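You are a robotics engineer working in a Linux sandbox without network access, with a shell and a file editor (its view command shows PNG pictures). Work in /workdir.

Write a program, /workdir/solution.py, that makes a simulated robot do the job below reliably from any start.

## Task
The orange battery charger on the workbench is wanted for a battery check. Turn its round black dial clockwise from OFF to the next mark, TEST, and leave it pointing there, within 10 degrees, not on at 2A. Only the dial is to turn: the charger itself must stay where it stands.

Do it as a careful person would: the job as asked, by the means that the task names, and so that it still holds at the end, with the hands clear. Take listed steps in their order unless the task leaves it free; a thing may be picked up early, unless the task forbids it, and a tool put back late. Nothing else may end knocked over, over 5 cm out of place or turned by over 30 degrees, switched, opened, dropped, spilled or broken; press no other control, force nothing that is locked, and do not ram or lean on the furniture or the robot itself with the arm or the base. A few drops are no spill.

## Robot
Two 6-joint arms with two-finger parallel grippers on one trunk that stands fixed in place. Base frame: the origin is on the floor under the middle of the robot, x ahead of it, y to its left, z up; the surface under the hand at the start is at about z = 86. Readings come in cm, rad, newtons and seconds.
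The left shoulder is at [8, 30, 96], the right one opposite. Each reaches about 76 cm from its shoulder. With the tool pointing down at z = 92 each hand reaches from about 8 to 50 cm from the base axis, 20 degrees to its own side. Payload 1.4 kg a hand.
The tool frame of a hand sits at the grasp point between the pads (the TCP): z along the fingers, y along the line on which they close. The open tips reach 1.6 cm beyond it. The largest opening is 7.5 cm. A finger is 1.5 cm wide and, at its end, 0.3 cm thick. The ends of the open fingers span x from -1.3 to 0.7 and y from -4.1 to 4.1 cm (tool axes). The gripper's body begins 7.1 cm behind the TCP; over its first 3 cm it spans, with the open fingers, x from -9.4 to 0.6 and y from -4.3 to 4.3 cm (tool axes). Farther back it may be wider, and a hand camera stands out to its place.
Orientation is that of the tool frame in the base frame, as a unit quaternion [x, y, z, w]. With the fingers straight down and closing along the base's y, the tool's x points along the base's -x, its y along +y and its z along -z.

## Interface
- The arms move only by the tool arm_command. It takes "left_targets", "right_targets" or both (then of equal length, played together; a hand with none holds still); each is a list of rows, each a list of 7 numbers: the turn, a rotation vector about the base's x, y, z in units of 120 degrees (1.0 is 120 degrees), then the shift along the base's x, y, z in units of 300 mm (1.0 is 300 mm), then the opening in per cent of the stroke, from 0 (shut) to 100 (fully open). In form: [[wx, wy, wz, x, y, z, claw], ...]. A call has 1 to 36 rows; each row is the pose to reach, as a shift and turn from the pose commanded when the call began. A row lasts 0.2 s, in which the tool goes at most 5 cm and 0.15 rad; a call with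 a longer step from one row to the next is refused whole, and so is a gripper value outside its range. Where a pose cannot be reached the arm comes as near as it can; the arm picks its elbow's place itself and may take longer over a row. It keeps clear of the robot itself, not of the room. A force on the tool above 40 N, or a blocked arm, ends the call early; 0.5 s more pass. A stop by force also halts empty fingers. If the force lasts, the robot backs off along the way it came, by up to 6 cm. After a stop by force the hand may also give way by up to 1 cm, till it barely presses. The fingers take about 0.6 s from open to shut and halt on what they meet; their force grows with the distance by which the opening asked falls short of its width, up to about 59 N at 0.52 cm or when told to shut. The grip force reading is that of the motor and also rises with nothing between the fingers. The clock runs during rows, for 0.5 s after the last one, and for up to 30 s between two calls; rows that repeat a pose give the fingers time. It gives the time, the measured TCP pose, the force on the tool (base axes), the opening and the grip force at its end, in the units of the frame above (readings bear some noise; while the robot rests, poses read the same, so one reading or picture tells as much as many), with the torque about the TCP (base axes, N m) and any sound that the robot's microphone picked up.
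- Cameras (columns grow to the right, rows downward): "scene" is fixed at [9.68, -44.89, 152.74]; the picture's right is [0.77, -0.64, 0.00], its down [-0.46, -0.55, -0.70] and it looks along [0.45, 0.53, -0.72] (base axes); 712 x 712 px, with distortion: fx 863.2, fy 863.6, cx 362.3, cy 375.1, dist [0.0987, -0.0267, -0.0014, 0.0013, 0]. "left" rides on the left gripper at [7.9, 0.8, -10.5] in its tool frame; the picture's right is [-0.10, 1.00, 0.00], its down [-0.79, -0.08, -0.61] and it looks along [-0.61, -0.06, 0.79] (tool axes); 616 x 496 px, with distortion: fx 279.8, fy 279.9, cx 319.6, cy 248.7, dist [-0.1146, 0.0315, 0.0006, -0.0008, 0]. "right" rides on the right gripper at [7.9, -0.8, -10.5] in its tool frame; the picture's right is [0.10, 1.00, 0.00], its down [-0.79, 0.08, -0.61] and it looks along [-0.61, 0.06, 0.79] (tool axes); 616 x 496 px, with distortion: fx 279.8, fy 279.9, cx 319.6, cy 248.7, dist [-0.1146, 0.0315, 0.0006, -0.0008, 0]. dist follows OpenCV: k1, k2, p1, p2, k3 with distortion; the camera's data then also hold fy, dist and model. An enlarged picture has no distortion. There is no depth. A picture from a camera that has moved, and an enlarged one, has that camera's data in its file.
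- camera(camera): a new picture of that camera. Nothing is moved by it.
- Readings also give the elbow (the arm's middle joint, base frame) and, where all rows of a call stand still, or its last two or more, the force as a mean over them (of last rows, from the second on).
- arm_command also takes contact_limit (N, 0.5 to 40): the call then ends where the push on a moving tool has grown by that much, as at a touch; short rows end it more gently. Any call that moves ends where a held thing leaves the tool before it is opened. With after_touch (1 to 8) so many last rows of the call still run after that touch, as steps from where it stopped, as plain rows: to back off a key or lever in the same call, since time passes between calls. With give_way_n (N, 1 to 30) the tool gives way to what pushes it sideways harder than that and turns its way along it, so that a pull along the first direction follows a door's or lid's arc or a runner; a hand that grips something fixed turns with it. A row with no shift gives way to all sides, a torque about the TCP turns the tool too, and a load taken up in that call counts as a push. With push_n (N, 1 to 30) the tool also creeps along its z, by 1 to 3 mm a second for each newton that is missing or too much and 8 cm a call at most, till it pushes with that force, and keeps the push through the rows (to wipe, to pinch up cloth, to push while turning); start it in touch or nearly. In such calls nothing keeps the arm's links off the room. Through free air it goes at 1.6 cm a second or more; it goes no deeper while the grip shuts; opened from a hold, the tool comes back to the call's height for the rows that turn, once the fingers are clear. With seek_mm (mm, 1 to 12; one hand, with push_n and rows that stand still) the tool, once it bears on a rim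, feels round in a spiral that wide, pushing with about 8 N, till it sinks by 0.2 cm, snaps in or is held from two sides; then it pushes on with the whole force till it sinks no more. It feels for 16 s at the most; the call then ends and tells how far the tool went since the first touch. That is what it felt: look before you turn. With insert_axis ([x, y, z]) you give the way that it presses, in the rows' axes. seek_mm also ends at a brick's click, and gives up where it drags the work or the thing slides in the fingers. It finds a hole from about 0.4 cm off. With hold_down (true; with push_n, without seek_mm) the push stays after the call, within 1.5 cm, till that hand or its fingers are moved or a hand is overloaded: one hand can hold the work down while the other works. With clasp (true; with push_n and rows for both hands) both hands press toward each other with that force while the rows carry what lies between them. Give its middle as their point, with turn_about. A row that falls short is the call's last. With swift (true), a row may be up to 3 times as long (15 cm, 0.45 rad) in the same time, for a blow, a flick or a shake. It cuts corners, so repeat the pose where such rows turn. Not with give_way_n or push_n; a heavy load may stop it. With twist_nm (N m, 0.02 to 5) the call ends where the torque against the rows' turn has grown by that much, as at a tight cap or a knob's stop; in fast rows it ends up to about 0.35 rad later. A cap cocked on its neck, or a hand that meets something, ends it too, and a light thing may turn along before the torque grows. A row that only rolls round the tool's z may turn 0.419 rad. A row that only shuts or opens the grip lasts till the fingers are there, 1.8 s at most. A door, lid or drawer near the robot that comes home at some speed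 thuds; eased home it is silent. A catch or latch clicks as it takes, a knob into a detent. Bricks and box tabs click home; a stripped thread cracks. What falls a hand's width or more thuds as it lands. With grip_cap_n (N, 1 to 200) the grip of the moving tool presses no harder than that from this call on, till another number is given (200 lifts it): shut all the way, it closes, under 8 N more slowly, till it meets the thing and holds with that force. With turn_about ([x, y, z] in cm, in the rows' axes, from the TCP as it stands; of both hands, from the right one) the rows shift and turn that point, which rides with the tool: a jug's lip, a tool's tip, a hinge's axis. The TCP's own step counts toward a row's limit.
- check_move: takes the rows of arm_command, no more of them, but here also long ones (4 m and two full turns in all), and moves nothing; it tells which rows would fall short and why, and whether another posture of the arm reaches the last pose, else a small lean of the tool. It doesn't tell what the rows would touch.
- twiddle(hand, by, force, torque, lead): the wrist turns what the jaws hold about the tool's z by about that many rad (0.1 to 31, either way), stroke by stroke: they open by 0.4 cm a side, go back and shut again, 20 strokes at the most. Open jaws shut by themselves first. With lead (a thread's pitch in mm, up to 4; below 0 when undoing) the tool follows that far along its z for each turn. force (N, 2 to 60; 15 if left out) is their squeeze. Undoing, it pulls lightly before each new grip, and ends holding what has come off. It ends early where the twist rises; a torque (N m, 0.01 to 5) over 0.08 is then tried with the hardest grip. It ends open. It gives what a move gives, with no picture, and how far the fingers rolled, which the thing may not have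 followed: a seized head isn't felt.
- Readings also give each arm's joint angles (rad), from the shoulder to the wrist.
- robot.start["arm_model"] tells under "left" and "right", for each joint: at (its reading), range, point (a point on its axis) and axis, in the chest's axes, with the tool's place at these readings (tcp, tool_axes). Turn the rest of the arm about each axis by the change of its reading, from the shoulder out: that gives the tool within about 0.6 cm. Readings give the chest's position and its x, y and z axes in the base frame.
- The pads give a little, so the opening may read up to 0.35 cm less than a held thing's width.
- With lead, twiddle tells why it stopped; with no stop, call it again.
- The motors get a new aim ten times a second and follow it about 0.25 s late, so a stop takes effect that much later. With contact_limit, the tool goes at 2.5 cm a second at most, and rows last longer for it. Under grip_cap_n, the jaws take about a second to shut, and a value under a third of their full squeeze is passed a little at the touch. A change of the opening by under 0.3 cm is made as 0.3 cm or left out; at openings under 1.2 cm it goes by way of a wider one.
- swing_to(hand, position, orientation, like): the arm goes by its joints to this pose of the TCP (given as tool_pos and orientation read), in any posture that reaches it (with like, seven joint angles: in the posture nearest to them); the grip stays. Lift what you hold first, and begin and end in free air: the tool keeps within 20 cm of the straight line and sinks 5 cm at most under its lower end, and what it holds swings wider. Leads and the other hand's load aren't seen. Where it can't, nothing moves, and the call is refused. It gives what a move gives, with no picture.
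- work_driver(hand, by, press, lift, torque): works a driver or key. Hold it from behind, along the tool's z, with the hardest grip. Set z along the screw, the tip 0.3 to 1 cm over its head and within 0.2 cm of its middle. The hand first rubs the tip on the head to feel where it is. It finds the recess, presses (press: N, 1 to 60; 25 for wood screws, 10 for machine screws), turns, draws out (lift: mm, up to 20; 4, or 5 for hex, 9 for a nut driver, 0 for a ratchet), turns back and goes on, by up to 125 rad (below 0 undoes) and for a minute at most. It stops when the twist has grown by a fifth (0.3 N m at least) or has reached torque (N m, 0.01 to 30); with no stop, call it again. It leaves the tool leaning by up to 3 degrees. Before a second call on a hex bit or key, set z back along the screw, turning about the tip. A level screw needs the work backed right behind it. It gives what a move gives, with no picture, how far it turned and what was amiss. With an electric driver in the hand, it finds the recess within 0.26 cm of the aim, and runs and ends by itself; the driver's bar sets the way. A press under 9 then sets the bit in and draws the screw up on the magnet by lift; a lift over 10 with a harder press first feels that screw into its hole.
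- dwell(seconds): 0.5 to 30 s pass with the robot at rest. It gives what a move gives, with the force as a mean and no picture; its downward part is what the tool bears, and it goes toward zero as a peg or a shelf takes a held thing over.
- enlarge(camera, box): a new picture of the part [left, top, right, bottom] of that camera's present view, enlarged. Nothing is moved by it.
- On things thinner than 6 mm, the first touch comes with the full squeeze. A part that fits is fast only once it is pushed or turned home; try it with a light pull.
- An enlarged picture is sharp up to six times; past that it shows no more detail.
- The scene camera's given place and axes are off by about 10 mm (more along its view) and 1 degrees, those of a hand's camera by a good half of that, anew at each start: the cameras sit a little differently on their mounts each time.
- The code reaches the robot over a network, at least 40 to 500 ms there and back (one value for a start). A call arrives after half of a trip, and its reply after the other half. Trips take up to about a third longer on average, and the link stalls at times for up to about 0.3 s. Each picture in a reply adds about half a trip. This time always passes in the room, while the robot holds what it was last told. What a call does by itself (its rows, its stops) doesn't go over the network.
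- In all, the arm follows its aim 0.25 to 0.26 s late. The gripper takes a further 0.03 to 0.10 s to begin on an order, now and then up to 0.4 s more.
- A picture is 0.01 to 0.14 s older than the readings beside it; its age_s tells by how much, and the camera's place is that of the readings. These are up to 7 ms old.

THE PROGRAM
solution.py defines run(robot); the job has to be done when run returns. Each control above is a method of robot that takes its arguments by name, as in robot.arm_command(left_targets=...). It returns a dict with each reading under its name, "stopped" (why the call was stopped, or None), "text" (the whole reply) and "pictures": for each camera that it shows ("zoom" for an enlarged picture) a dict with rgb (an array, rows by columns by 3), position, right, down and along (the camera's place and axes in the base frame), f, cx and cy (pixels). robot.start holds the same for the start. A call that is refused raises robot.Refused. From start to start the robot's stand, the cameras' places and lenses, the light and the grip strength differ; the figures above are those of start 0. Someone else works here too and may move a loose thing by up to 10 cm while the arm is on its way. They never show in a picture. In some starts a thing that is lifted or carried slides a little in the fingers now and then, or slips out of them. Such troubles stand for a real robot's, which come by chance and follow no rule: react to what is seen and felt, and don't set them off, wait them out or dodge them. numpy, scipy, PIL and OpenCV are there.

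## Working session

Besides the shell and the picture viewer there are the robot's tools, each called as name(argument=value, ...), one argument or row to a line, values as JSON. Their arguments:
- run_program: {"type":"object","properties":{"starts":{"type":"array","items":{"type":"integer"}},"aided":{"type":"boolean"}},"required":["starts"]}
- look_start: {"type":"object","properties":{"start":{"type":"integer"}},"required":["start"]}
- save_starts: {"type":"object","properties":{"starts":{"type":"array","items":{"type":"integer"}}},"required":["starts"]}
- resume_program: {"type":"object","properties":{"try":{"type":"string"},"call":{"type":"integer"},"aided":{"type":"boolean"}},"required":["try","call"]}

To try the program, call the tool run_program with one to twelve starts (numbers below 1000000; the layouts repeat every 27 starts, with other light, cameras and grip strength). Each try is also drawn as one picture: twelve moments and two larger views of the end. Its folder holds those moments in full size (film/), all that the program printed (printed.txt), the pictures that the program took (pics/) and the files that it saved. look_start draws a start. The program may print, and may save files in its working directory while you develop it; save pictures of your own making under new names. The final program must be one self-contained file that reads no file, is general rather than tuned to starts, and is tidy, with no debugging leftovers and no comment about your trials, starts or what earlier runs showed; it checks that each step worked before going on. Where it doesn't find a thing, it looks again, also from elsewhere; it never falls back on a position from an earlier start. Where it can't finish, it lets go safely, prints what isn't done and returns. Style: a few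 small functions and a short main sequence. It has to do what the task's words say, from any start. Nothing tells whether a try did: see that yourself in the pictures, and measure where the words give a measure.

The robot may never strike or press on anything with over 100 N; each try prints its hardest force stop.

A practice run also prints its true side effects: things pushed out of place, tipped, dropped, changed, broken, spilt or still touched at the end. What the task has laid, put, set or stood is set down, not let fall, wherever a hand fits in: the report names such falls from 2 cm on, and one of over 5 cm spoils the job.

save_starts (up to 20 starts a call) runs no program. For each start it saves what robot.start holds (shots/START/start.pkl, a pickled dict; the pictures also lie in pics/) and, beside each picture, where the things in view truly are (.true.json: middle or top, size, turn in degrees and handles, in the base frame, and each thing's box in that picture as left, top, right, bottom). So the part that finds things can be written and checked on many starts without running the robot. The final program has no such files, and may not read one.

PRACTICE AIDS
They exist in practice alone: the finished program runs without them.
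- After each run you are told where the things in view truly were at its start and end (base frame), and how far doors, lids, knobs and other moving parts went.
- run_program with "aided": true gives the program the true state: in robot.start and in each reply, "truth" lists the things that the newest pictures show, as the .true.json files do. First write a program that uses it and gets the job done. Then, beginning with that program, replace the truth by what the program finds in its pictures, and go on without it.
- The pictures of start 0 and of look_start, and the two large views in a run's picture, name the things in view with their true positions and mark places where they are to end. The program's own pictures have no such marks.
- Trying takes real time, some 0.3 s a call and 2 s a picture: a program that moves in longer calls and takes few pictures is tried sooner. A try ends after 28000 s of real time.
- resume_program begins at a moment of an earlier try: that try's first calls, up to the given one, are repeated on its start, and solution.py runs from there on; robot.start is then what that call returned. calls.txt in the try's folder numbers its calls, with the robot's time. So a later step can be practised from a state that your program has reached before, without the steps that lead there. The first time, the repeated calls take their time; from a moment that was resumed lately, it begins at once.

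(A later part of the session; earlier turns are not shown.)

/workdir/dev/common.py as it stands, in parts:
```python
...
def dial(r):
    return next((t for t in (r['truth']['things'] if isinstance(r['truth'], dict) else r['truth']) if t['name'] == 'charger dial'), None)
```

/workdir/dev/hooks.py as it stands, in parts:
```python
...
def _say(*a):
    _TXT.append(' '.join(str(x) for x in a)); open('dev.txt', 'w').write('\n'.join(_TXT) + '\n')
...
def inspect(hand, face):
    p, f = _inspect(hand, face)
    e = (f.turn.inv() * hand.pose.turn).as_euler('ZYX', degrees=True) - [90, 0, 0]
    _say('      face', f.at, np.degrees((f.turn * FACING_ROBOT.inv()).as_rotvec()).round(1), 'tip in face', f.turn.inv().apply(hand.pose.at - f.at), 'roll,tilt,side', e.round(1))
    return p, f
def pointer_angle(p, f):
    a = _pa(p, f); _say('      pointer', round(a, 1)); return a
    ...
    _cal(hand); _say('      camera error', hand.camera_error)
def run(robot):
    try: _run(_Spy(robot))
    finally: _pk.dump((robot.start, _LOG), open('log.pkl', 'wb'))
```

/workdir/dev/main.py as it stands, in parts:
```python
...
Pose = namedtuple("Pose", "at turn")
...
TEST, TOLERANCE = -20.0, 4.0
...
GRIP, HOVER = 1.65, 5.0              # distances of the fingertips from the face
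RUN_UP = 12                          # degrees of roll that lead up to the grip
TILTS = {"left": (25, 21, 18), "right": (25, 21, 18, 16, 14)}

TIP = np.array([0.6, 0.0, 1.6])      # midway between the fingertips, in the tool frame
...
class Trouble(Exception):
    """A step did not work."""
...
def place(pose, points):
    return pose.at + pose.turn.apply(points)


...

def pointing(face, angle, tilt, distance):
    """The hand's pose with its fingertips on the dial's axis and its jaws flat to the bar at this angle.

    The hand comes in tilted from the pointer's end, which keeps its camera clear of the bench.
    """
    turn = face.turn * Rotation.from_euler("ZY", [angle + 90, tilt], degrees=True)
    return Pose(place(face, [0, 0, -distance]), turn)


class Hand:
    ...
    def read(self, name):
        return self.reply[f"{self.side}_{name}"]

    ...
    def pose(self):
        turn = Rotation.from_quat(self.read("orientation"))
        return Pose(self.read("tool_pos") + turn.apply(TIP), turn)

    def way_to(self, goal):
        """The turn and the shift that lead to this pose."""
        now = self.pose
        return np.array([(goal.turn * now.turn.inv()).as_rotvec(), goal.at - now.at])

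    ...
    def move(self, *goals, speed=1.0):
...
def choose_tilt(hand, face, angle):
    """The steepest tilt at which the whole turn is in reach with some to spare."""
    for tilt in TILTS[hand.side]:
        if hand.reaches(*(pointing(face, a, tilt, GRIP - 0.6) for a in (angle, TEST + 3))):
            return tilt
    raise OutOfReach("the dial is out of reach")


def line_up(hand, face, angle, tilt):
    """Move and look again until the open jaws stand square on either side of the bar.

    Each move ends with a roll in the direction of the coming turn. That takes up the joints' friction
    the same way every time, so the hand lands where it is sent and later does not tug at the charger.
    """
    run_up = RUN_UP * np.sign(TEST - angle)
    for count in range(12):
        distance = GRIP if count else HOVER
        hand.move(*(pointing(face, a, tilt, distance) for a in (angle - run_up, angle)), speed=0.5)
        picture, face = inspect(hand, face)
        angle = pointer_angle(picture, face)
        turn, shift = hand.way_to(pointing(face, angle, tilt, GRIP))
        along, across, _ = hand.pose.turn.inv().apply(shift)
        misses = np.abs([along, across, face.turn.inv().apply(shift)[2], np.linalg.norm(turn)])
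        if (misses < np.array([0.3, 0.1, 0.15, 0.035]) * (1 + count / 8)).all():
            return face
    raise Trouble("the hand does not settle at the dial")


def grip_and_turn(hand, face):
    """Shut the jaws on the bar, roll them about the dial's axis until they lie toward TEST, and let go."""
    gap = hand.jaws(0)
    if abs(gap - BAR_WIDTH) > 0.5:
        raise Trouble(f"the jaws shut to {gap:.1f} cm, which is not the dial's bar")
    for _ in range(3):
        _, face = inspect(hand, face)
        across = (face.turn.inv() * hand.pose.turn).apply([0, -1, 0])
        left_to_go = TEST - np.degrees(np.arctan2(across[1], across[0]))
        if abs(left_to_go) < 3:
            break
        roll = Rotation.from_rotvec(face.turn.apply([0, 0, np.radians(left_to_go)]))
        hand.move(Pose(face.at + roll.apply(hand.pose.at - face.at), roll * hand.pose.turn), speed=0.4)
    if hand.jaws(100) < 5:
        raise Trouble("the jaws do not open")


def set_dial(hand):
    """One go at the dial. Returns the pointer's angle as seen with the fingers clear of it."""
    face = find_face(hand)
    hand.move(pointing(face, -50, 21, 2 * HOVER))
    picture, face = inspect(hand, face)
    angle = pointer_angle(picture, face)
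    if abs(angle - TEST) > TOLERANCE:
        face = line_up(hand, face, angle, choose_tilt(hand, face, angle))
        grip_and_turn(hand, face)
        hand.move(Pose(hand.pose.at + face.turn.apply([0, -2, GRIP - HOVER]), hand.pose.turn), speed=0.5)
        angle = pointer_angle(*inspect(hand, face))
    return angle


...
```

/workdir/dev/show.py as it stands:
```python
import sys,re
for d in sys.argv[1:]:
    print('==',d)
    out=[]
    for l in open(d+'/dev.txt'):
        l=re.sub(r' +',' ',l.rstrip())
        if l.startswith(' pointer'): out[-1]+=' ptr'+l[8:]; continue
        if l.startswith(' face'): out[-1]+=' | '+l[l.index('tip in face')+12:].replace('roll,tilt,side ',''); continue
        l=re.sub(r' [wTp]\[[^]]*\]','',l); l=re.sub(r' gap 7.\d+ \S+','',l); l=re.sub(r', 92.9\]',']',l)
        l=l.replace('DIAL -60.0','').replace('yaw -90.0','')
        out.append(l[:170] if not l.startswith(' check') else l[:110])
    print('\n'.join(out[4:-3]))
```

```bash
cd /workdir; cp dev/main.py dev/main_v1.py; python - <<'E'
s=open('dev/main.py').read()
s=s.replace('''def pointing(face, angle, tilt, distance):''','''def pointing(face, angle, tilt, distance, lift=0.0):''')
s=s.replace("return Pose(place(face, [0, 0, -distance]), turn)","return Pose(place(face, [0, -lift, -distance]), turn)")
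s=s.replace('''def line_up(hand, face, angle, tilt):''','''def rehearse(hand, face, angle, tilt):
    """Roll through the turn in the air, to learn how far per degree the arm's readings drift off the dial."""
    places = []
    for end in (TEST, angle):
        hand.move(pointing(face, end, tilt, HOVER, lift=1.5))
        _, face = inspect(hand, face)
        places.append(face.at)
    if np.linalg.norm(places[0] - places[1]) > 2:
        raise Trouble("the charger has been moved")
    return face, (places[0] - places[1]) / (TEST - angle)


def line_up(hand, face, angle, tilt):''')
s=s.replace('''        hand.move(*(pointing(face, a, tilt, distance) for a in (angle - run_up, angle)), speed=0.5)
''','''        hand.move(pointing(face, angle - run_up, tilt, distance, lift=1.5), pointing(face, angle, tilt, distance),
                  speed=0.5)
''')
s=s.replace("def grip_and_turn(hand, face):","def grip_and_turn(hand, face, drift):")
s=s.replace('''        hand.move(Pose(face.at + roll.apply(hand.pose.at - face.at), roll * hand.pose.turn), speed=0.4)
''','''        axis = face.at + drift * left_to_go
        hand.move(Pose(axis + roll.apply(hand.pose.at - face.at), roll * hand.pose.turn), speed=0.4)
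''')
s=s.replace('''        face = line_up(hand, face, angle, choose_tilt(hand, face, angle))
        grip_and_turn(hand, face)
''','''        tilt = choose_tilt(hand, face, angle)
        face, drift = rehearse(hand, face, angle, tilt)
        face = line_up(hand, face, angle, tilt)
        grip_and_turn(hand, face, drift)
''')
open('dev/main.py','w').write(s)
h=open('dev/hooks.py').read()
h=h.replace("def run(robot):","_reh = rehearse\ndef rehearse(hand, face, angle, tilt):\n    f, d = _reh(hand, face, angle, tilt); _say('   drift', d * (TEST - angle)); return f, d\ndef run(robot):")
open('dev/hooks.py','w').write(h)
E
cat dev/main.py dev/hooks.py > solution.py; python -c "import solution"
```

```text
(no output)
```

run_program(
  starts=[117,135,130,109],
  aided=true,
)

```text
start 117: the program ran to its end; ended at 43 s after 31 calls; force stops 0; side effects: none; picture: runs/011_start117/film.png
truly, at the start (base frame, cm): charger dial middle [72.3, -5.1, 92.9], turned to -60.0 degrees (shut -60.0, open 60.0); black charger clamp middle [54.0, 23.6, 86.9], turned -90.0 degrees; red charger clamp middle [56.0, -18.4, 86.9], turned -90.0 degrees; black charger lead middle [65.2, 22.1, 86.4]; right workbench drawer middle [61.1, -40.5, 73.5], slid to 0.0 (shut 0.0, open 56.5); test pen key middle [68.5, 29.5, 88.0], slid to -0.0 (shut 0.0, open 0.2); brake fluid test pen middle [68.5, 23.4, 87.0], turned -90.0 degrees; yellow bolt tub middle [67.0, -43.0, 88.8], turned -90.0 degrees; middle workbench drawer middle [61.1, 10.0, 73.5], slid to 0.0 (shut 0.0, open 56.5); red charger lead middle [68.8, -9.4, 86.4]; bench vice jaw middle [35.5, -65.0, 93.0], slid to 0.0 (shut 0.0, open 8.0); relay tester middle [74.0, 41.0, 87.9], turned -90.0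 degrees; bench vice screw bar middle [28.0, -65.0, 90.6], turned to 0.0 degrees (shut 0.0, open 200.0); brass hose union middle [76.0, 19.1, 87.2], turned -90.0 degrees; fuse tester key middle [70.8, 53.0, 89.0], slid to -0.0 (shut 0.0, open 0.2); breather valve middle [80.0, 27.1, 87.2], turned -90.0 degrees
truly, at the end (base frame, cm): charger dial middle [72.3, -5.1, 92.9], turned to -19.9 degrees (shut -60.0, open 60.0); black charger clamp middle [54.0, 23.6, 86.9], turned -90.0 degrees; red charger clamp middle [56.0, -18.4, 86.9], turned -90.0 degrees; right workbench drawer middle [61.1, -40.5, 73.5], slid to 0.0 (shut 0.0, open 56.5); black charger lead middle [65.2, 22.1, 86.4]; yellow bolt tub middle [67.0, -43.0, 88.8], turned -90.0 degrees; test pen key middle [68.5, 29.5, 88.0], slid to -0.0 (shut 0.0, open 0.2); brake fluid test pen middle [68.5, 23.4, 87.0], turned -90.0 degrees; red charger lead middle [68.8, -9.4, 86.4]; bench vice jaw middle [35.5, -65.0, 93.0], slid to 0.0 (shut 0.0, open 8.0); bench vice screw bar middle [28.0, -65.0, 90.6], turned to 0.0 degrees (shut 0.0, open 200.0); relay tester middle [74.0, 41.0, 87.9], turned -90.0 degrees; middle workbench drawer middle [61.1, 10.0, 73.5], slid to 0.0 (shut 0.0, open 56.5); brass hose union middle [76.0, 19.1, 87.2], turned -90.0 degrees; fuse tester key middle [70.8, 53.0, 89.0], slid to -0.0 (shut 0.0, open 0.2); breather valve middle [80.0, 27.1, 87.2], turned -90.0 degrees
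truly, parts that move: charger dial turns from -60 (shut) to 60 (open) degrees: -60 at the start, -60 to -19.9 on the way, -19.9 at the end; right workbench drawer slides from 0 (shut) to 565 (open) mm: 0 at the start, 0 to 0 on the way, 0 at the end; test pen key slides from 0 (shut) to 2 (open) mm: -0 at the start, -0 to -0 on the way, -0 at the end; middle workbench drawer slides from 0 (shut) to 565 (open) mm: 0 at the start, 0 to 0 on the way, 0 at the end; bench vice jaw slides from 0 (shut) to 80 (open) mm: 0 at the start, 0 to 0 on the way, 0 at the end; bench vice screw bar turns from 0 (shut) to 200 (open) degrees: 0 at the start, 0 to 0 on the way, 0 at the end; fuse tester key slides from 0 (shut) to 2 (open) mm: -0 at the start, -0 to -0 on the way, -0 at the end; relay tester key slides from 0 (shut) to 2 (open) mm: -0 at the start, -0 to -0 on the way, -0 at the end
The pointer is +0.2 degrees from TEST.

start 135: the program ran to its end; ended at 69 s after 49 calls; force stops 0; side effects: none; picture: runs/011_start135/film.png
truly, at the start (base frame, cm): charger dial middle [72.3, -5.1, 92.9], turned to -60.0 degrees (shut -60.0, open 60.0); black charger clamp middle [54.0, 23.6, 86.9], turned -90.0 degrees; red charger clamp middle [56.0, -18.4, 86.9], turned -90.0 degrees; black charger lead middle [65.2, 22.1, 86.4]; right workbench drawer middle [61.1, -40.5, 73.5], slid to 0.0 (shut 0.0, open 56.5); test pen key middle [68.5, 29.5, 88.0], slid to -0.0 (shut 0.0, open 0.2); brake fluid test pen middle [68.5, 23.4, 87.0], turned -90.0 degrees; yellow bolt tub middle [67.0, -43.0, 88.8], turned -90.0 degrees; middle workbench drawer middle [61.1, 10.0, 73.5], slid to 0.0 (shut 0.0, open 56.5); relay tester key middle [70.8, 41.0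, 89.0], slid to -0.0 (shut 0.0, open 0.2); red charger lead middle [68.8, -9.4, 86.4]; relay tester middle [74.0, 41.0, 87.9], turned -90.0 degrees; brass hose union middle [76.0, 19.1, 87.2], turned -90.0 degrees; fuse tester key middle [70.8, 53.0, 89.0], slid to -0.0 (shut 0.0, open 0.2); left workbench drawer middle [61.1, 60.5, 73.5], slid to 0.0 (shut 0.0, open 56.5); breather valve middle [80.0, 27.1, 87.2], turned -90.0 degrees
truly, at the end (base frame, cm): charger dial middle [72.3, -5.1, 92.9], turned to -20.0 degrees (shut -60.0, open 60.0); red charger clamp middle [56.0, -18.4, 86.9], turned -90.0 degrees; black charger clamp middle [54.0, 23.6, 86.9], turned -90.0 degrees; right workbench drawer middle [61.1, -40.5, 73.5], slid to 0.0 (shut 0.0, open 56.5); black charger lead middle [65.2, 22.1, 86.4]; yellow bolt tub middle [67.0, -43.0, 88.8], turned -90.0 degrees; test pen key middle [68.5, 29.5, 88.0], slid to -0.0 (shut 0.0, open 0.2); brake fluid test pen middle [68.5, 23.4, 87.0], turned -90.0 degrees; relay tester key middle [70.8, 41.0, 89.0], slid to -0.0 (shut 0.0, open 0.2); red charger lead middle [68.8, -9.4, 86.4]; relay tester middle [74.0, 41.0, 87.9], turned -90.0 degrees; middle workbench drawer middle [61.1, 10.0, 73.5], slid to 0.0 (shut 0.0, open 56.5); brass hose union middle [76.0, 19.1, 87.2], turned -90.0 degrees; fuse tester key middle [70.8, 53.0, 89.0], slid to -0.0 (shut 0.0, open 0.2); breather valve middle [80.0, 27.1, 87.2], turned -90.0 degrees; car battery middle [80.0, -43.0, 97.0], turned -90.0 degrees
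truly, parts that move: charger dial turns from -60 (shut) to 60 (open) degrees: -60 at the start, -60 to -20 on the way, -20 at the end; right workbench drawer slides from 0 (shut) to 565 (open) mm: 0 at the start, 0 to 0 on the way, 0 at the end; test pen key slides from 0 (shut) to 2 (open) mm: -0 at the start, -0 to -0 on the way, -0 at the end; middle workbench drawer slides from 0 (shut) to 565 (open) mm: 0 at the start, 0 to 0 on the way, 0 at the end; relay tester key slides from 0 (shut) to 2 (open) mm: -0 at the start, -0 to -0 on the way, -0 at the end; fuse tester key slides from 0 (shut) to 2 (open) mm: -0 at the start, -0 to -0 on the way, -0 at the end; left workbench drawer slides from 0 (shut) to 565 (open) mm: 0 at the start, 0 to 0 on the way, 0 at the end; bath start key slides from 0 (shut) to 2 (open) mm: -0 at the start, -0 to -0 on the way, -0 at the end
The pointer is +0.5 degrees from TEST.

start 130: the program ran to its end; ended at 41 s after 30 calls; force stops 0; side effects: none; picture: runs/011_start130/film.png
truly, at the start (base frame, cm): charger dial middle [67.3, -0.1, 92.9], turned to -60.0 degrees (shut -60.0, open 60.0); black charger clamp middle [49.0, 28.6, 86.9], turned -90.0 degrees; black charger lead middle [60.2, 27.1, 86.4]; red charger clamp middle [51.0, -13.4, 86.9], turned -90.0 degrees; yellow bolt tub middle [62.0, -38.0, 88.8], turned -90.0 degrees; brake fluid test pen middle [63.5, 28.4, 87.0], turned -90.0 degrees; test pen key middle [63.5, 34.5, 88.0], slid to -0.0 (shut 0.0, open 0.2); relay tester key middle [65.8, 46.0, 89.0], slid to -0.0 (shut 0.0, open 0.2); brass hose union middle [71.0, 24.1, 87.2], turned -90.0 degrees; relay tester middle [69.0, 46.0, 87.9], turned -90.0 degrees; breather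 valve middle [75.0, 32.1, 87.2], turned -90.0 degrees; red charger lead middle [63.8, -4.4, 86.4]; car battery middle [75.0, -38.0, 97.0], turned -90.0 degrees; fuse tester key middle [65.8, 58.0, 89.0], slid to -0.0 (shut 0.0, open 0.2); blue wing bolt middle [67.9, -59.8, 87.1], turned -90.0 degrees; fuse tester middle [69.0, 58.0, 87.9], turned -90.0 degrees
truly, at the end (base frame, cm): charger dial middle [67.3, -0.1, 92.9], turned to -20.0 degrees (shut -60.0, open 60.0); black charger clamp middle [49.0, 28.6, 86.9], turned -90.0 degrees; red charger clamp middle [51.0, -13.4, 86.9], turned -90.0 degrees; yellow bolt tub middle [62.0, -38.0, 88.8], turned -90.0 degrees; black charger lead middle [60.2, 27.1, 86.4]; test pen key middle [63.5, 34.5, 88.0], slid to -0.0 (shut 0.0, open 0.2); brake fluid test pen middle [63.5, 28.4, 87.0], turned -90.0 degrees; relay tester key middle [65.8, 46.0, 89.0], slid to -0.0 (shut 0.0, open 0.2); brass hose union middle [71.0, 24.1, 87.2], turned -90.0 degrees; red charger lead middle [63.8, -4.4, 86.4]; relay tester middle [69.0, 46.0, 87.9], turned -90.0 degrees; car battery middle [75.0, -38.0, 97.0], turned -90.0 degrees; breather valve middle [75.0, 32.1, 87.2], turned -90.0 degrees; fuse tester key middle [65.8, 58.0, 89.0], slid to -0.0 (shut 0.0, open 0.2); blue wing bolt middle [67.9, -59.8, 87.1], turned -90.0 degrees; steel bolt dish middle [69.0, -60.0, 87.7], turned -90.0 degrees
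truly, parts that move: charger dial turns from -60 (shut) to 60 (open) degrees: -60 at the start, -60 to -20 on the way, -20 at the end; test pen key slides from 0 (shut) to 2 (open) mm: -0 at the start, -0 to -0 on the way, -0 at the end; relay tester key slides from 0 (shut) to 2 (open) mm: -0 at the start, -0 to -0 on the way, -0 at the end; fuse tester key slides from 0 (shut) to 2 (open) mm: -0 at the start, -0 to -0 on the way, -0 at the end; bath start key slides from 0 (shut) to 2 (open) mm: -0 at the start, -0 to -0 on the way, -0 at the end; bath lid turns from 0 (shut) to 100 (open) degrees: -0 at the start, -0 to -0 on the way, -0 at the end
The pointer is -0.2 degrees from TEST.

start 109: the program ran to its end; ended at 55 s after 34 calls; force stops 0; side effects: none; picture: runs/011_start109/film.png
truly, at the start (base frame, cm): charger dial middle [67.3, 4.9, 92.9], turned to -60.0 degrees (shut -60.0, open 60.0); black charger clamp middle [49.0, 33.6, 86.9], turned -90.0 degrees; black charger lead middle [60.2, 32.1, 86.4]; right workbench drawer middle [56.1, -30.5, 73.5], slid to 0.0 (shut 0.0, open 56.5); yellow bolt tub middle [62.0, -33.0, 88.8], turned -90.0 degrees; brake fluid test pen middle [63.5, 33.4, 87.0], turned -90.0 degrees; middle workbench drawer middle [56.1, 20.0, 73.5], slid to 0.0 (shut 0.0, open 56.5); red charger clamp middle [51.0, -8.4, 86.9], turned -90.0 degrees; test pen key middle [63.5, 39.5, 88.0], slid to -0.0 (shut 0.0, open 0.2); brass hose union middle [71.0, 29.1, 87.2], turned -90.0 degrees; relay tester key middle [65.8, 51.0, 89.0], slid to -0.0 (shut 0.0, open 0.2); breather valve middle [75.0, 37.1, 87.2], turned -90.0 degrees; relay tester middle [69.0, 51.0, 87.9], turned -90.0 degrees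; car battery middle [75.0, -33.0, 97.0], turned -90.0 degrees; blue wing bolt middle [67.9, -54.8, 87.1], turned -90.0 degrees; red charger lead middle [63.8, 0.6, 86.4]
truly, at the end (base frame, cm): charger dial middle [67.2, 5.0, 92.9], turned to -20.1 degrees (shut -60.0, open 60.0); black charger clamp middle [49.0, 33.6, 86.9], turned -90.0 degrees; right workbench drawer middle [56.1, -30.5, 73.5], slid to 0.0 (shut 0.0, open 56.5); yellow bolt tub middle [62.0, -33.0, 88.8], turned -90.0 degrees; black charger lead middle [60.2, 32.1, 86.4]; red charger clamp middle [51.0, -8.4, 86.9], turned -90.0 degrees; brake fluid test pen middle [63.5, 33.4, 87.0], turned -90.0 degrees; test pen key middle [63.5, 39.5, 88.0], slid to -0.0 (shut 0.0, open 0.2); middle workbench drawer middle [56.1, 20.0, 73.5], slid to 0.0 (shut 0.0, open 56.5); brass hose union middle [71.0, 29.1, 87.2], turned -90.0 degrees; relay tester key middle [65.8, 51.0, 89.0], slid to -0.0 (shut 0.0, open 0.2); car battery middle [75.0, -33.0, 97.0], turned -90.0 degrees; blue wing bolt middle [67.9, -54.8, 87.1], turned -90.0 degrees; relay tester middle [69.0, 51.0, 87.9], turned -90.0 degrees; breather valve middle [75.0, 37.1, 87.2], turned -90.0 degrees; steel bolt dish middle [69.0, -55.0, 87.7], turned -90.0 degrees
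truly, parts that move: charger dial turns from -60 (shut) to 60 (open) degrees: -60 at the start, -60 to -20.1 on the way, -20.1 at the end; right workbench drawer slides from 0 (shut) to 565 (open) mm: 0 at the start, 0 to 0 on the way, 0 at the end; middle workbench drawer slides from 0 (shut) to 565 (open) mm: 0 at the start, 0 to 0 on the way, 0 at the end; test pen key slides from 0 (shut) to 2 (open) mm: -0 at the start, -0 to -0 on the way, -0 at the end; relay tester key slides from 0 (shut) to 2 (open) mm: -0 at the start, -0 to -0 on the way, -0 at the end; bath start key slides from 0 (shut) to 2 (open) mm: -0 at the start, -0 to -0 on the way, -0 at the end
The pointer is -0.3 degrees from TEST.
```

```bash
cd /workdir; python dev/show.py runs/011_start{117,135,109} | grep -v check | sed -e 's/\[[67][38].2, -\?[0-9.]*\]//' -e 's/ F\[[^]]*\]//' | cut -c1-130; grep -h drift runs/011_start130/dev.txt; grep -c ' n1[01] ' runs/011_start130/dev.txt
```

```text
== runs/011_start117
10.1 l n11 d[ 14.81 -14. -9.57] q [0.588, 0.773, 1.532]    | [ 1.73 0.05 -9.97] [-49.6 21.6 -1.3] ptr -59.9
12.7 l n7 d[4.91 1.28 1.98] q [0.576, 0.932, 1.004]    | [ 0.28 -2.5 -5.02] [-21.4 20.6 1. ]
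15.2 l n8 d[ 0.11 0.72 -1.51] q [0.483, 0.927, 1.325]    | [ 0.13 -0.08 -4.29] [-59.1 21.8 -0.9]
 drift [ 0.6 -0.37 -0.45]
18.3 l n11 d[-0.72 0.15 -0.17] q [0.483, 0.923, 1.405]    | [-0.5 1.22 -4.9 ] [-61.3 21.4 -1.6] ptr -60.0
21.2 l n10 d[ 3.16 -0.52 1.41] q [0.466, 0.99, 1.175]    | [ 0.01 -2.42 -1.63] [-60.1 19.7 1.5] ptr -59.8
24.1 l n10 d[ 0.14 -0.12 -2.36] q [0.466, 1.037, 1.152]    | [ 0.15 0.01 -1.5 ] [-59.7 21.1 0.2] ptr -59.5
27.4 l n3 d[0. 0. 0.] gap 0.88 39.6 q [0.468, 1.037, 1.147] DIAL -59.6   | [ 0.21 0.1 -1.54] [-59.5 21. -0.3]
32.2 l n19 d[ 0.55 -0.82 -0.04] gap 0.88 39.4 q [0.55, 1.159, 0.677] DIAL -22.7   | [ 0.06 0.2 -1.51] [-22.4 20. 0.3]
34.1 l n3 d[0. 0. 0.] q [0.553, 1.159, 0.67] heard: click DIAL -19.9  
35.7 l n5 d[-3.45 0.22 1.8 ] q [0.583, 0.974, 0.984] DIAL -19.9   | [-0.04 0.05 -4.96] [-18.9 22.1 -0.2] ptr -19.8
== runs/011_start135
9.8 l n11 d[ 15.14 -13.25 -11.36] q [0.572, 0.792, 1.534]    | [ 1.05 0.46 -10.04] [-49.6 22.4 -0.5] ptr -59.7
12.2 l n7 d[4.93 0.45 2.46] q [0.581, 0.963, 0.969]    | [-0.42 -2.2 -4.77] [-21.3 20.1 -0.1]
14.6 l n8 d[-0.16 0.16 -1.17] q [0.499, 0.948, 1.295]    | [ 0.7 -0.09 -4.88] [-58.5 22.5 -0.5]
 drift [ 0.13 -0.39 -0.28]
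17.5 l n11 d[-0.13 0.7 -0.15] q [0.487, 0.948, 1.368]    | [-0.6 0.85 -4.87] [-60.5 21.3 -0.5] ptr -59.9
20.6 l n11 d[ 3.15 -0.68 1.01] q [0.471, 1.031, 1.107]    | [-0.01 -2.2 -1.53] [-60.6 20.2 0.8] ptr -60.0
23.4 l n10 d[ 0. -0.01 -2.16] q [0.471, 1.068, 1.101]    | [ 0.11 -0.09 -1.49] [-59.8 20.9 0.3] ptr -59.4
26.4 l n11 d[-0.15 0.11 -0.08] q [0.473, 1.068, 1.117]    | [ 0.03 0.79 -1.76] [-59.6 21.4 -0.7] ptr -59.8
29.4 l n11 d[0.06 0.03 0.77] q [0.471, 1.066, 1.124]    | [-0.12 1. -1.76] [-59.4 21.3 -0.6] ptr -59.4
32.4 l n11 d[ 0.05 -0.12 0.98] q [0.475, 1.065, 1.114]    | [ 0.12 0.37 -1.69] [-59.5 21. 0. ] ptr -59.9
35.4 l n11 d[0.02 0.12 0.37] q [0.468, 1.059, 1.119]    | [-0.2 0.25 -1.61] [-59.8 21.3 0. ] ptr -59.8
38.4 l n11 d[-0.06 -0.2 0.25] q [0.473, 1.052, 1.112]    | [ 0.07 -0.28 -1.72] [-59.6 21.2 0.2] ptr -59.2
41.3 l n11 d[ 0.07 0.06 -0.26] q [0.475, 1.052, 1.114]    | [ 0.05 -0.27 -1.7 ] [-59.5 20.9 -0.1] ptr -58.8
44.1 l n10 d[ 0.07 0.04 -0.25] q [0.476, 1.052, 1.107]    | [-0.01 -0.5 -1.62] [-58.9 20.5 0.1] ptr -59.2
47.1 l n11 d[ 0.01 0.01 -0.5 ] q [0.471, 1.052, 1.096]    | [-0.01 -1.03 -1.39] [-59.2 20.4 0.7] ptr -59.8
50.1 l n11 d[-0.2 0. -1.02] q [0.471, 1.056, 1.124]    | [-0.09 0.12 -1.74] [-59.9 21.1 -0.1] ptr -59.5
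53.5 l n3 d[0. 0. 0.] gap 0.9 44.9 q [0.473, 1.056, 1.121] DIAL -59.9   | [ 0.12 0.05 -1.77] [-59.7 21.3 -0.1]
58.1 l n19 d[ 0.1 -0.93 0.15] gap 0.9 45.0 q [0.564, 1.189, 0.618] heard: click DIAL -20.0   | [ 0.04 0.08 -1.8 ] [-20. 20.6 -0.2]
59.9 l n3 d[0. 0. 0.] q [0.569, 1.189, 0.618] DIAL -20.0  
61.5 l n5 d[-3.45 0.07 1.82] q [0.602, 1.002, 0.956] DIAL -20.0   | [ 0.31 0.21 -5.4 ] [-18.5 21.7 -0.4] ptr -19.5
== runs/011_start109
11.6 l n11 d[ 10.05 -3.31 -11.03] q [0.428, 0.518, 2.023]    | [ 1.13 0.47 -9.73] [-49.8 22.6 -0.2] ptr -59.7
14.6 l n7 d[4.72 0.54 2.49] q [0.447, 0.578, 1.597]    | [-0.14 -2.06 -5.05] [-21.7 24.3 -0.6]
17.5 l n8 d[ 0.13 0.46 -1.07] q [0.323, 0.634, 1.799]    | [ 0.46 -1.7 -4.63] [-59.5 25.6 -0.6]
 drift [ 0.22 -0.39 -0.07]
21.0 l n11 d[-0.28 0.47 -1.74] q [0.311, 0.688, 1.861]    | [-0.43 1.62 -5.15] [-60.7 26.3 -1.5] ptr -60.2
24.4 l n11 d[ 3.36 -0.57 1.76] q [0.302, 0.75, 1.676]    | [-0.05 -0.59 -1.52] [-60.3 24.6 0.1] ptr -60.6
27.9 l n11 d[-0.09 -0.04 -0.6 ] q [0.302, 0.764, 1.682]    | [ 0.03 0.32 -1.73] [-60.5 25.3 -0.2] ptr -59.7
31.2 l n10 d[0.05 0.02 0.33] q [0.302, 0.763, 1.679]    | [-0.11 0.35 -1.61] [-59.7 24.8 -0.3] ptr -59.9
34.7 l n11 d[-0.06 -0.1 0.34] q [0.302, 0.763, 1.67]    | [ 0.15 0.08 -1.6 ] [-59.7 25.5 0.2] ptr -59.5
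38.2 l n3 d[0. 0. 0.] gap 0.9 47.0 q [0.304, 0.761, 1.67]    | [ 0.14 0.06 -1.59] [-59.5 25.3 0.1]
43.3 l n19 d[ 0.18 -0.95 0.39] gap 0.9 46.1 q [0.424, 0.721, 1.443] heard: click DIAL -21.0   | [ 0.06 0.14 -1.59] [-20.2 24.9 -0.
45.8 l n3 d[0. 0. 0.] q [0.429, 0.723, 1.436] DIAL -20.1  
47.5 l n5 d[-3.45 0.12 1.82] q [0.459, 0.586, 1.583] DIAL -20.1   | [ 0.41 -1.95 -4.97] [-19. 24.6 0.5] ptr -20.3
   drift [ 0.18 -0.03 -0.2 ]
4
```

```bash
cd /workdir/dev; grep -n "^def " kin.py; cat > t5.py <<'E'
import numpy as np, main as m, kin, inspect
print(inspect.getsource(kin.ik))
E
python t5.py
```

```text
5:def fk(hand,q,S=S,pts=False):
17:def ik(hand,p,R,q0=None,n=1):
30:def grip_R(ang,tilt,flip=False,side=0):
def ik(hand,p,R,q0=None,n=1):
    m=S['arm_model'][hand];rg=np.array(m['range'])[idx]
    best=None
    for k in range(n):
        x0=np.array(q0 if q0 is not None else m['at'])[idx] if k==0 else np.random.uniform(rg[:,0],rg[:,1])
        def full(x):
            q=np.zeros(7);q[idx]=x;return q
        def f(x):
            pp,RR=fk(hand,full(x));return np.r_[pp-p,20*Rot.from_matrix(RR@R.T).as_rotvec()]
        r=least_squares(f,np.clip(x0,rg[:,0]+1e-3,rg[:,1]-1e-3),bounds=(rg[:,0],rg[:,1]))
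        if best is None or r.cost<best[1]: best=(full(r.x),r.cost)
        if r.cost<1e-6:break
    return best[0],np.sqrt(2*best[1])
```

```bash
cd /workdir/dev; cat > t5.py <<'E'
import numpy as np, main as m, kin
np.set_printoptions(precision=3,suppress=True)
for hand,D,tilt,q0 in (('left',(73.2,-5.1,94),21,[.47,1.05,0,1.1,-.5,1.6,1.1]),('left',(68.2,-.1,93),25,[.39,.85,0,1.5,-.5,1.6,1.1]),('left',(68.2,4.9,93),25,[.3,.75,0,1.7,-.5,1.6,1.1])):
    face=m.Pose(np.array(D),m.FACING_ROBOT)
    def q(a,lift=0,d=m.GRIP):
        p=m.pointing(face,a,tilt,d,lift); return kin.ik(hand,p.at-p.turn.apply(m.TIP),p.turn.as_matrix(),q0)[0]
    b=q(-60)
    print(D,'dq2 vs angle',np.array([q(a)[1]-b[1] for a in (-80,-72,-66,-50,-40,-30,-20)]),'dq1,dq3 at -72',(q(-72)-b)[[0,3]],'per cm up',q(-60,1)[1]-b[1],'per cm back',(q(-60,0,m.GRIP+1)-b)[[0,1,3]])
E
python t5.py
```

```text
(73.2, -5.1, 94) dq2 vs angle [0.053 0.024 0.008 0.002 0.028 0.086 0.255] dq1,dq3 at -72 [-0.015  0.066] per cm up -0.015486642195440492 per cm back [ 0.008 -0.042  0.082]
(68.2, -0.1, 93) dq2 vs angle [ 0.093  0.049  0.021 -0.022 -0.026 -0.013  0.017] dq1,dq3 at -72 [-0.019  0.046] per cm up -0.02018589790796177 per cm back [ 0.008 -0.03   0.057]
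(68.2, 4.9, 93) dq2 vs angle [ 0.104  0.055  0.025 -0.029 -0.042 -0.039 -0.022] dq1,dq3 at -72 [-0.021  0.038] per cm up -0.021314443637015512 per cm back [ 0.006 -0.03   0.056]
```

```bash
cd /workdir; python - <<'E'
s=open('dev/main.py').read()
a=s.index("def rehearse("); b=s.index("def grip_and_turn(")
s=s[:a]+'''def roll_up_to(hand, face, angle, tilt, distance, lift=0.0):
    """Bring the open jaws to this pose, ending with a roll in the direction of the coming turn.

    That takes up the joints' friction the same way every time, so the hand lands where it is sent.
    """
    run_up = RUN_UP[hand.side] * np.sign(TEST - angle)
    hand.move(*(pointing(face, a, tilt, distance, lift) for a in (angle - run_up, angle)), speed=0.5)


def rehearse(hand, face, angle, tilt):
    """Look from both ends of the turn, to learn how far per degree the arm's readings drift off the dial."""
    hand.move(pointing(face, TEST, tilt, HOVER, LIFT))
    _, at_end = inspect(hand, face)
    roll_up_to(hand, at_end, angle, tilt, HOVER, LIFT)
    _, face = inspect(hand, at_end)
    if np.linalg.norm(at_end.at - face.at) > 2:
        raise Trouble("the charger's face is no longer where it was")
    return face, (at_end.at - face.at) / (TEST - angle)


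def line_up(hand, face, angle, tilt):
    """Move and look again until the open jaws stand square on either side of the bar."""
    for count in range(12):
        roll_up_to(hand, face, angle, tilt, GRIP)
        picture, face = inspect(hand, face)
        angle = pointer_angle(picture, face)
        turn, shift = hand.way_to(pointing(face, angle, tilt, GRIP))
        along, across, _ = hand.pose.turn.inv().apply(shift)
        misses = np.abs([along, across, face.turn.inv().apply(shift)[2], np.linalg.norm(turn)])
        if (misses < np.array([0.3, 0.1, 0.15, 0.035]) * (1 + (count + 1) / 8)).all():
            return face
    raise Trouble("the hand does not settle at the dial")


'''+s[b:]
s=s.replace('''RUN_UP = 12                          # degrees of roll that lead up to the grip
TILTS = {"left": (25, 21, 18), "right": (25, 21, 18, 16, 14)}
''','''LIFT = 1.5                           # extra height of the hand while it hovers
RUN_UP = {"left": 20, "right": 10}   # degrees of roll that lead up to the grip
TILTS = {"left": (25, 21, 18), "right": (25, 21, 18, 16, 14)}
''')
s=s.replace("np.array([0.3, 0.1, 0.15, 0.035]) * (1 + (count + 1) / 8)","np.array([0.35, 0.12, 0.16, 0.04]) * (1 + count / 10)")
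s=s.replace("hand.move(pointing(face, -50, 21, 2 * HOVER))","hand.move(pointing(face, -50, 21, 2 * HOVER, LIFT))")
open('dev/main.py','w').write(s)
E
cat dev/main.py dev/hooks.py > solution.py; python -c "import solution"
```

```text
(no output)
```

run_program(
  starts=[117,135,114,109],
  aided=true,
)

```text
start 117: the program ran to its end; ended at 50 s after 31 calls; force stops 0; side effects: none; picture: runs/012_start117/film.png
truly, at the start (base frame, cm): charger dial middle [72.3, -5.1, 92.9], turned to -60.0 degrees (shut -60.0, open 60.0); black charger clamp middle [54.0, 23.6, 86.9], turned -90.0 degrees; red charger clamp middle [56.0, -18.4, 86.9], turned -90.0 degrees; black charger lead middle [65.2, 22.1, 86.4]; right workbench drawer middle [61.1, -40.5, 73.5], slid to 0.0 (shut 0.0, open 56.5); test pen key middle [68.5, 29.5, 88.0], slid to -0.0 (shut 0.0, open 0.2); brake fluid test pen middle [68.5, 23.4, 87.0], turned -90.0 degrees; yellow bolt tub middle [67.0, -43.0, 88.8], turned -90.0 degrees; middle workbench drawer middle [61.1, 10.0, 73.5], slid to 0.0 (shut 0.0, open 56.5); red charger lead middle [68.8, -9.4, 86.4]; bench vice jaw middle [35.5, -65.0, 93.0], slid to 0.0 (shut 0.0, open 8.0); relay tester middle [74.0, 41.0, 87.9], turned -90.0 degrees; bench vice screw bar middle [28.0, -65.0, 90.6], turned to 0.0 degrees (shut 0.0, open 200.0); brass hose union middle [76.0, 19.1, 87.2], turned -90.0 degrees; fuse tester key middle [70.8, 53.0, 89.0], slid to -0.0 (shut 0.0, open 0.2); breather valve middle [80.0, 27.1, 87.2], turned -90.0 degrees
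truly, at the end (base frame, cm): charger dial middle [72.2, -5.0, 92.9], turned to -19.7 degrees (shut -60.0, open 60.0); black charger clamp middle [54.0, 23.6, 86.9], turned -90.0 degrees; red charger clamp middle [56.0, -18.4, 86.9], turned -90.0 degrees; right workbench drawer middle [61.1, -40.5, 73.5], slid to 0.0 (shut 0.0, open 56.5); black charger lead middle [65.2, 22.1, 86.4]; yellow bolt tub middle [67.0, -43.0, 88.8], turned -90.0 degrees; test pen key middle [68.5, 29.5, 88.0], slid to -0.0 (shut 0.0, open 0.2); brake fluid test pen middle [68.5, 23.4, 87.0], turned -90.0 degrees; red charger lead middle [68.8, -9.4, 86.4]; bench vice jaw middle [35.5, -65.0, 93.0], slid to 0.0 (shut 0.0, open 8.0); bench vice screw bar middle [28.0, -65.0, 90.6], turned to 0.0 degrees (shut 0.0, open 200.0); relay tester middle [74.0, 41.0, 87.9], turned -90.0 degrees; middle workbench drawer middle [61.1, 10.0, 73.5], slid to 0.0 (shut 0.0, open 56.5); brass hose union middle [76.0, 19.1, 87.2], turned -90.0 degrees; fuse tester key middle [70.8, 53.0, 89.0], slid to -0.0 (shut 0.0, open 0.2); breather valve middle [80.0, 27.1, 87.2], turned -90.0 degrees
truly, parts that move: charger dial turns from -60 (shut) to 60 (open) degrees: -60 at the start, -60 to -19.7 on the way, -19.7 at the end; right workbench drawer slides from 0 (shut) to 565 (open) mm: 0 at the start, 0 to 0 on the way, 0 at the end; test pen key slides from 0 (shut) to 2 (open) mm: -0 at the start, -0 to -0 on the way, -0 at the end; middle workbench drawer slides from 0 (shut) to 565 (open) mm: 0 at the start, 0 to 0 on the way, 0 at the end; bench vice jaw slides from 0 (shut) to 80 (open) mm: 0 at the start, 0 to 0 on the way, 0 at the end; bench vice screw bar turns from 0 (shut) to 200 (open)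 degrees: 0 at the start, 0 to 0 on the way, 0 at the end; fuse tester key slides from 0 (shut) to 2 (open) mm: -0 at the start, -0 to -0 on the way, -0 at the end; relay tester key slides from 0 (shut) to 2 (open) mm: -0 at the start, -0 to -0 on the way, -0 at the end
The pointer is +0.3 degrees from TEST.

start 135: the program ran to its end; ended at 45 s after 29 calls; force stops 0; side effects: none; picture: runs/012_start135/film.png
truly, at the start (base frame, cm): charger dial middle [72.3, -5.1, 92.9], turned to -60.0 degrees (shut -60.0, open 60.0); black charger clamp middle [54.0, 23.6, 86.9], turned -90.0 degrees; red charger clamp middle [56.0, -18.4, 86.9], turned -90.0 degrees; black charger lead middle [65.2, 22.1, 86.4]; right workbench drawer middle [61.1, -40.5, 73.5], slid to 0.0 (shut 0.0, open 56.5); test pen key middle [68.5, 29.5, 88.0], slid to -0.0 (shut 0.0, open 0.2); brake fluid test pen middle [68.5, 23.4, 87.0], turned -90.0 degrees; yellow bolt tub middle [67.0, -43.0, 88.8], turned -90.0 degrees; middle workbench drawer middle [61.1, 10.0, 73.5], slid to 0.0 (shut 0.0, open 56.5); relay tester key middle [70.8, 41.0, 89.0], slid to -0.0 (shut 0.0, open 0.2); red charger lead middle [68.8, -9.4, 86.4]; relay tester middle [74.0, 41.0, 87.9], turned -90.0 degrees; brass hose union middle [76.0, 19.1, 87.2], turned -90.0 degrees; fuse tester key middle [70.8, 53.0, 89.0], slid to -0.0 (shut 0.0, open 0.2); left workbench drawer middle [61.1, 60.5, 73.5], slid to 0.0 (shut 0.0, open 56.5); breather valve middle [80.0, 27.1, 87.2], turned -90.0 degrees
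truly, at the end (base frame, cm): charger dial middle [72.3, -5.1, 92.9], turned to -19.9 degrees (shut -60.0, open 60.0); red charger clamp middle [56.0, -18.4, 86.9], turned -90.0 degrees; black charger clamp middle [54.0, 23.6, 86.9], turned -90.0 degrees; right workbench drawer middle [61.1, -40.5, 73.5], slid to 0.0 (shut 0.0, open 56.5); black charger lead middle [65.2, 22.1, 86.4]; yellow bolt tub middle [67.0, -43.0, 88.8], turned -90.0 degrees; test pen key middle [68.5, 29.5, 88.0], slid to -0.0 (shut 0.0, open 0.2); brake fluid test pen middle [68.5, 23.4, 87.0], turned -90.0 degrees; relay tester key middle [70.8, 41.0, 89.0], slid to -0.0 (shut 0.0, open 0.2); red charger lead middle [68.8, -9.4, 86.4]; relay tester middle [74.0, 41.0, 87.9], turned -90.0 degrees; middle workbench drawer middle [61.1, 10.0, 73.5], slid to 0.0 (shut 0.0, open 56.5); brass hose union middle [76.0, 19.1, 87.2], turned -90.0 degrees; fuse tester key middle [70.8, 53.0, 89.0], slid to -0.0 (shut 0.0, open 0.2); breather valve middle [80.0, 27.1, 87.2], turned -90.0 degrees; car battery middle [80.0, -43.0, 97.0], turned -90.0 degrees
truly, parts that move: charger dial turns from -60 (shut) to 60 (open) degrees: -60 at the start, -60 to -19.9 on the way, -19.9 at the end; right workbench drawer slides from 0 (shut) to 565 (open) mm: 0 at the start, 0 to 0 on the way, 0 at the end; test pen key slides from 0 (shut) to 2 (open) mm: -0 at the start, -0 to -0 on the way, -0 at the end; middle workbench drawer slides from 0 (shut) to 565 (open) mm: 0 at the start, 0 to 0 on the way, 0 at the end; relay tester key slides from 0 (shut) to 2 (open) mm: -0 at the start, -0 to -0 on the way, -0 at the end; fuse tester key slides from 0 (shut) to 2 (open) mm: -0 at the start, -0 to -0 on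 the way, -0 at the end; left workbench drawer slides from 0 (shut) to 565 (open) mm: 0 at the start, 0 to 0 on the way, 0 at the end; bath start key slides from 0 (shut) to 2 (open) mm: -0 at the start, -0 to -0 on the way, -0 at the end
The pointer is +0.2 degrees from TEST.

start 114: the program ran to its end; ended at 60 s after 48 calls; force stops 0; side effects: none; picture: runs/012_start114/film.png
truly, at the start (base frame, cm): charger dial middle [72.3, -5.1, 92.9], turned to -60.0 degrees (shut -60.0, open 60.0); black charger clamp middle [54.0, 23.6, 86.9], turned -90.0 degrees; red charger clamp middle [56.0, -18.4, 86.9], turned -90.0 degrees; black charger lead middle [65.2, 22.1, 86.4]; right workbench drawer middle [61.1, -40.5, 73.5], slid to 0.0 (shut 0.0, open 56.5); test pen key middle [68.5, 29.5, 88.0], slid to -0.0 (shut 0.0, open 0.2); brake fluid test pen middle [68.5, 23.4, 87.0], turned -90.0 degrees; yellow bolt tub middle [67.0, -43.0, 88.8], turned -90.0 degrees; middle workbench drawer middle [61.1, 10.0, 73.5], slid to 0.0 (shut 0.0, open 56.5); relay tester key middle [70.8, 41.0, 89.0], slid to -0.0 (shut 0.0, open 0.2); red charger lead middle [68.8, -9.4, 86.4]; relay tester middle [74.0, 41.0, 87.9], turned -90.0 degrees; brass hose union middle [76.0, 19.1, 87.2], turned -90.0 degrees; fuse tester key middle [70.8, 53.0, 89.0], slid to -0.0 (shut 0.0, open 0.2); breather valve middle [80.0, 27.1, 87.2], turned -90.0 degrees; fuse tester middle [74.0, 53.0, 87.9], turned -90.0 degrees
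truly, at the end (base frame, cm): charger dial middle [72.3, -5.1, 92.9], turned to -20.2 degrees (shut -60.0, open 60.0); black charger clamp middle [54.0, 23.6, 86.9], turned -90.0 degrees; red charger clamp middle [56.0, -18.4, 86.9], turned -90.0 degrees; black charger lead middle [65.2, 22.1, 86.4]; test pen key middle [68.5, 29.5, 88.0], slid to -0.0 (shut 0.0, open 0.2); brake fluid test pen middle [68.5, 23.4, 87.0], turned -90.0 degrees; yellow bolt tub middle [67.0, -43.0, 88.8], turned -90.0 degrees; relay tester key middle [70.8, 41.0, 89.0], slid to -0.0 (shut 0.0, open 0.2); red charger lead middle [68.8, -9.4, 86.4]; relay tester middle [74.0, 41.0, 87.9], turned -90.0 degrees; middle workbench drawer middle [61.1, 10.0, 73.5], slid to 0.0 (shut 0.0, open 56.5); brass hose union middle [76.0, 19.1, 87.2], turned -90.0 degrees; fuse tester key middle [70.8, 53.0, 89.0], slid to -0.0 (shut 0.0, open 0.2); car battery middle [80.0, -43.0, 97.0], turned -90.0 degrees; breather valve middle [80.0, 27.1, 87.2], turned -90.0 degrees; fuse tester middle [74.0, 53.0, 87.9], turned -90.0 degrees
truly, parts that move: charger dial turns from -60 (shut) to 60 (open) degrees: -60 at the start, -60 to -20.2 on the way, -20.2 at the end; right workbench drawer slides from 0 (shut) to 565 (open) mm: 0 at the start, 0 to 0 on the way, 0 at the end; test pen key slides from 0 (shut) to 2 (open) mm: -0 at the start, -0 to -0 on the way, -0 at the end; middle workbench drawer slides from 0 (shut) to 565 (open) mm: 0 at the start, 0 to 0 on the way, 0 at the end; relay tester key slides from 0 (shut) to 2 (open) mm: -0 at the start, -0 to -0 on the way, -0 at the end; fuse tester key slides from 0 (shut) to 2 (open) mm: -0 at the start, -0 to -0 on the way, -0 at the end;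 bath start key slides from 0 (shut) to 2 (open) mm: -0 at the start, -0 to -0 on the way, -0 at the end
With the left hand, the dial is out of reach.
The pointer is -0.0 degrees from TEST.

start 109: the program ran to its end; ended at 46 s after 26 calls; force stops 0; side effects: none; picture: runs/012_start109/film.png
truly, at the start (base frame, cm): charger dial middle [67.3, 4.9, 92.9], turned to -60.0 degrees (shut -60.0, open 60.0); black charger clamp middle [49.0, 33.6, 86.9], turned -90.0 degrees; black charger lead middle [60.2, 32.1, 86.4]; right workbench drawer middle [56.1, -30.5, 73.5], slid to 0.0 (shut 0.0, open 56.5); yellow bolt tub middle [62.0, -33.0, 88.8], turned -90.0 degrees; brake fluid test pen middle [63.5, 33.4, 87.0], turned -90.0 degrees; middle workbench drawer middle [56.1, 20.0, 73.5], slid to 0.0 (shut 0.0, open 56.5); red charger clamp middle [51.0, -8.4, 86.9], turned -90.0 degrees; test pen key middle [63.5, 39.5, 88.0], slid to -0.0 (shut 0.0, open 0.2); brass hose union middle [71.0, 29.1, 87.2], turned -90.0 degrees; relay tester key middle [65.8, 51.0, 89.0], slid to -0.0 (shut 0.0, open 0.2); breather valve middle [75.0, 37.1, 87.2], turned -90.0 degrees; relay tester middle [69.0, 51.0, 87.9], turned -90.0 degrees; car battery middle [75.0, -33.0, 97.0], turned -90.0 degrees; blue wing bolt middle [67.9, -54.8, 87.1], turned -90.0 degrees; red charger lead middle [63.8, 0.6, 86.4]
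truly, at the end (base frame, cm): charger dial middle [67.3, 4.9, 92.9], turned to -19.9 degrees (shut -60.0, open 60.0); black charger clamp middle [49.0, 33.6, 86.9], turned -90.0 degrees; right workbench drawer middle [56.1, -30.5, 73.5], slid to 0.0 (shut 0.0, open 56.5); yellow bolt tub middle [62.0, -33.0, 88.8], turned -90.0 degrees; black charger lead middle [60.2, 32.1, 86.4]; red charger clamp middle [51.0, -8.4, 86.9], turned -90.0 degrees; brake fluid test pen middle [63.5, 33.4, 87.0], turned -90.0 degrees; test pen key middle [63.5, 39.5, 88.0], slid to -0.0 (shut 0.0, open 0.2); middle workbench drawer middle [56.1, 20.0, 73.5], slid to 0.0 (shut 0.0, open 56.5); brass hose union middle [71.0, 29.1, 87.2], turned -90.0 degrees; relay tester key middle [65.8, 51.0, 89.0], slid to -0.0 (shut 0.0, open 0.2); car battery middle [75.0, -33.0, 97.0], turned -90.0 degrees; blue wing bolt middle [67.9, -54.8, 87.1], turned -90.0 degrees; breather valve middle [75.0, 37.1, 87.2], turned -90.0 degrees; relay tester middle [69.0, 51.0, 87.9], turned -90.0 degrees; steel bolt dish middle [69.0, -55.0, 87.7], turned -90.0 degrees
truly, parts that move: charger dial turns from -60 (shut) to 60 (open) degrees: -60 at the start, -60 to -19.9 on the way, -19.9 at the end; right workbench drawer slides from 0 (shut) to 565 (open) mm: 0 at the start, 0 to 0 on the way, 0 at the end; middle workbench drawer slides from 0 (shut) to 565 (open) mm: 0 at the start, 0 to 0 on the way, 0 at the end; test pen key slides from 0 (shut) to 2 (open) mm: -0 at the start, -0 to -0 on the way, -0 at the end; relay tester key slides from 0 (shut) to 2 (open) mm: -0 at the start, -0 to -0 on the way, -0 at the end; bath start key slides from 0 (shut) to 2 (open) mm: -0 at the start, -0 to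 -0 on the way, -0 at the end
The pointer is -0.3 degrees from TEST.
```

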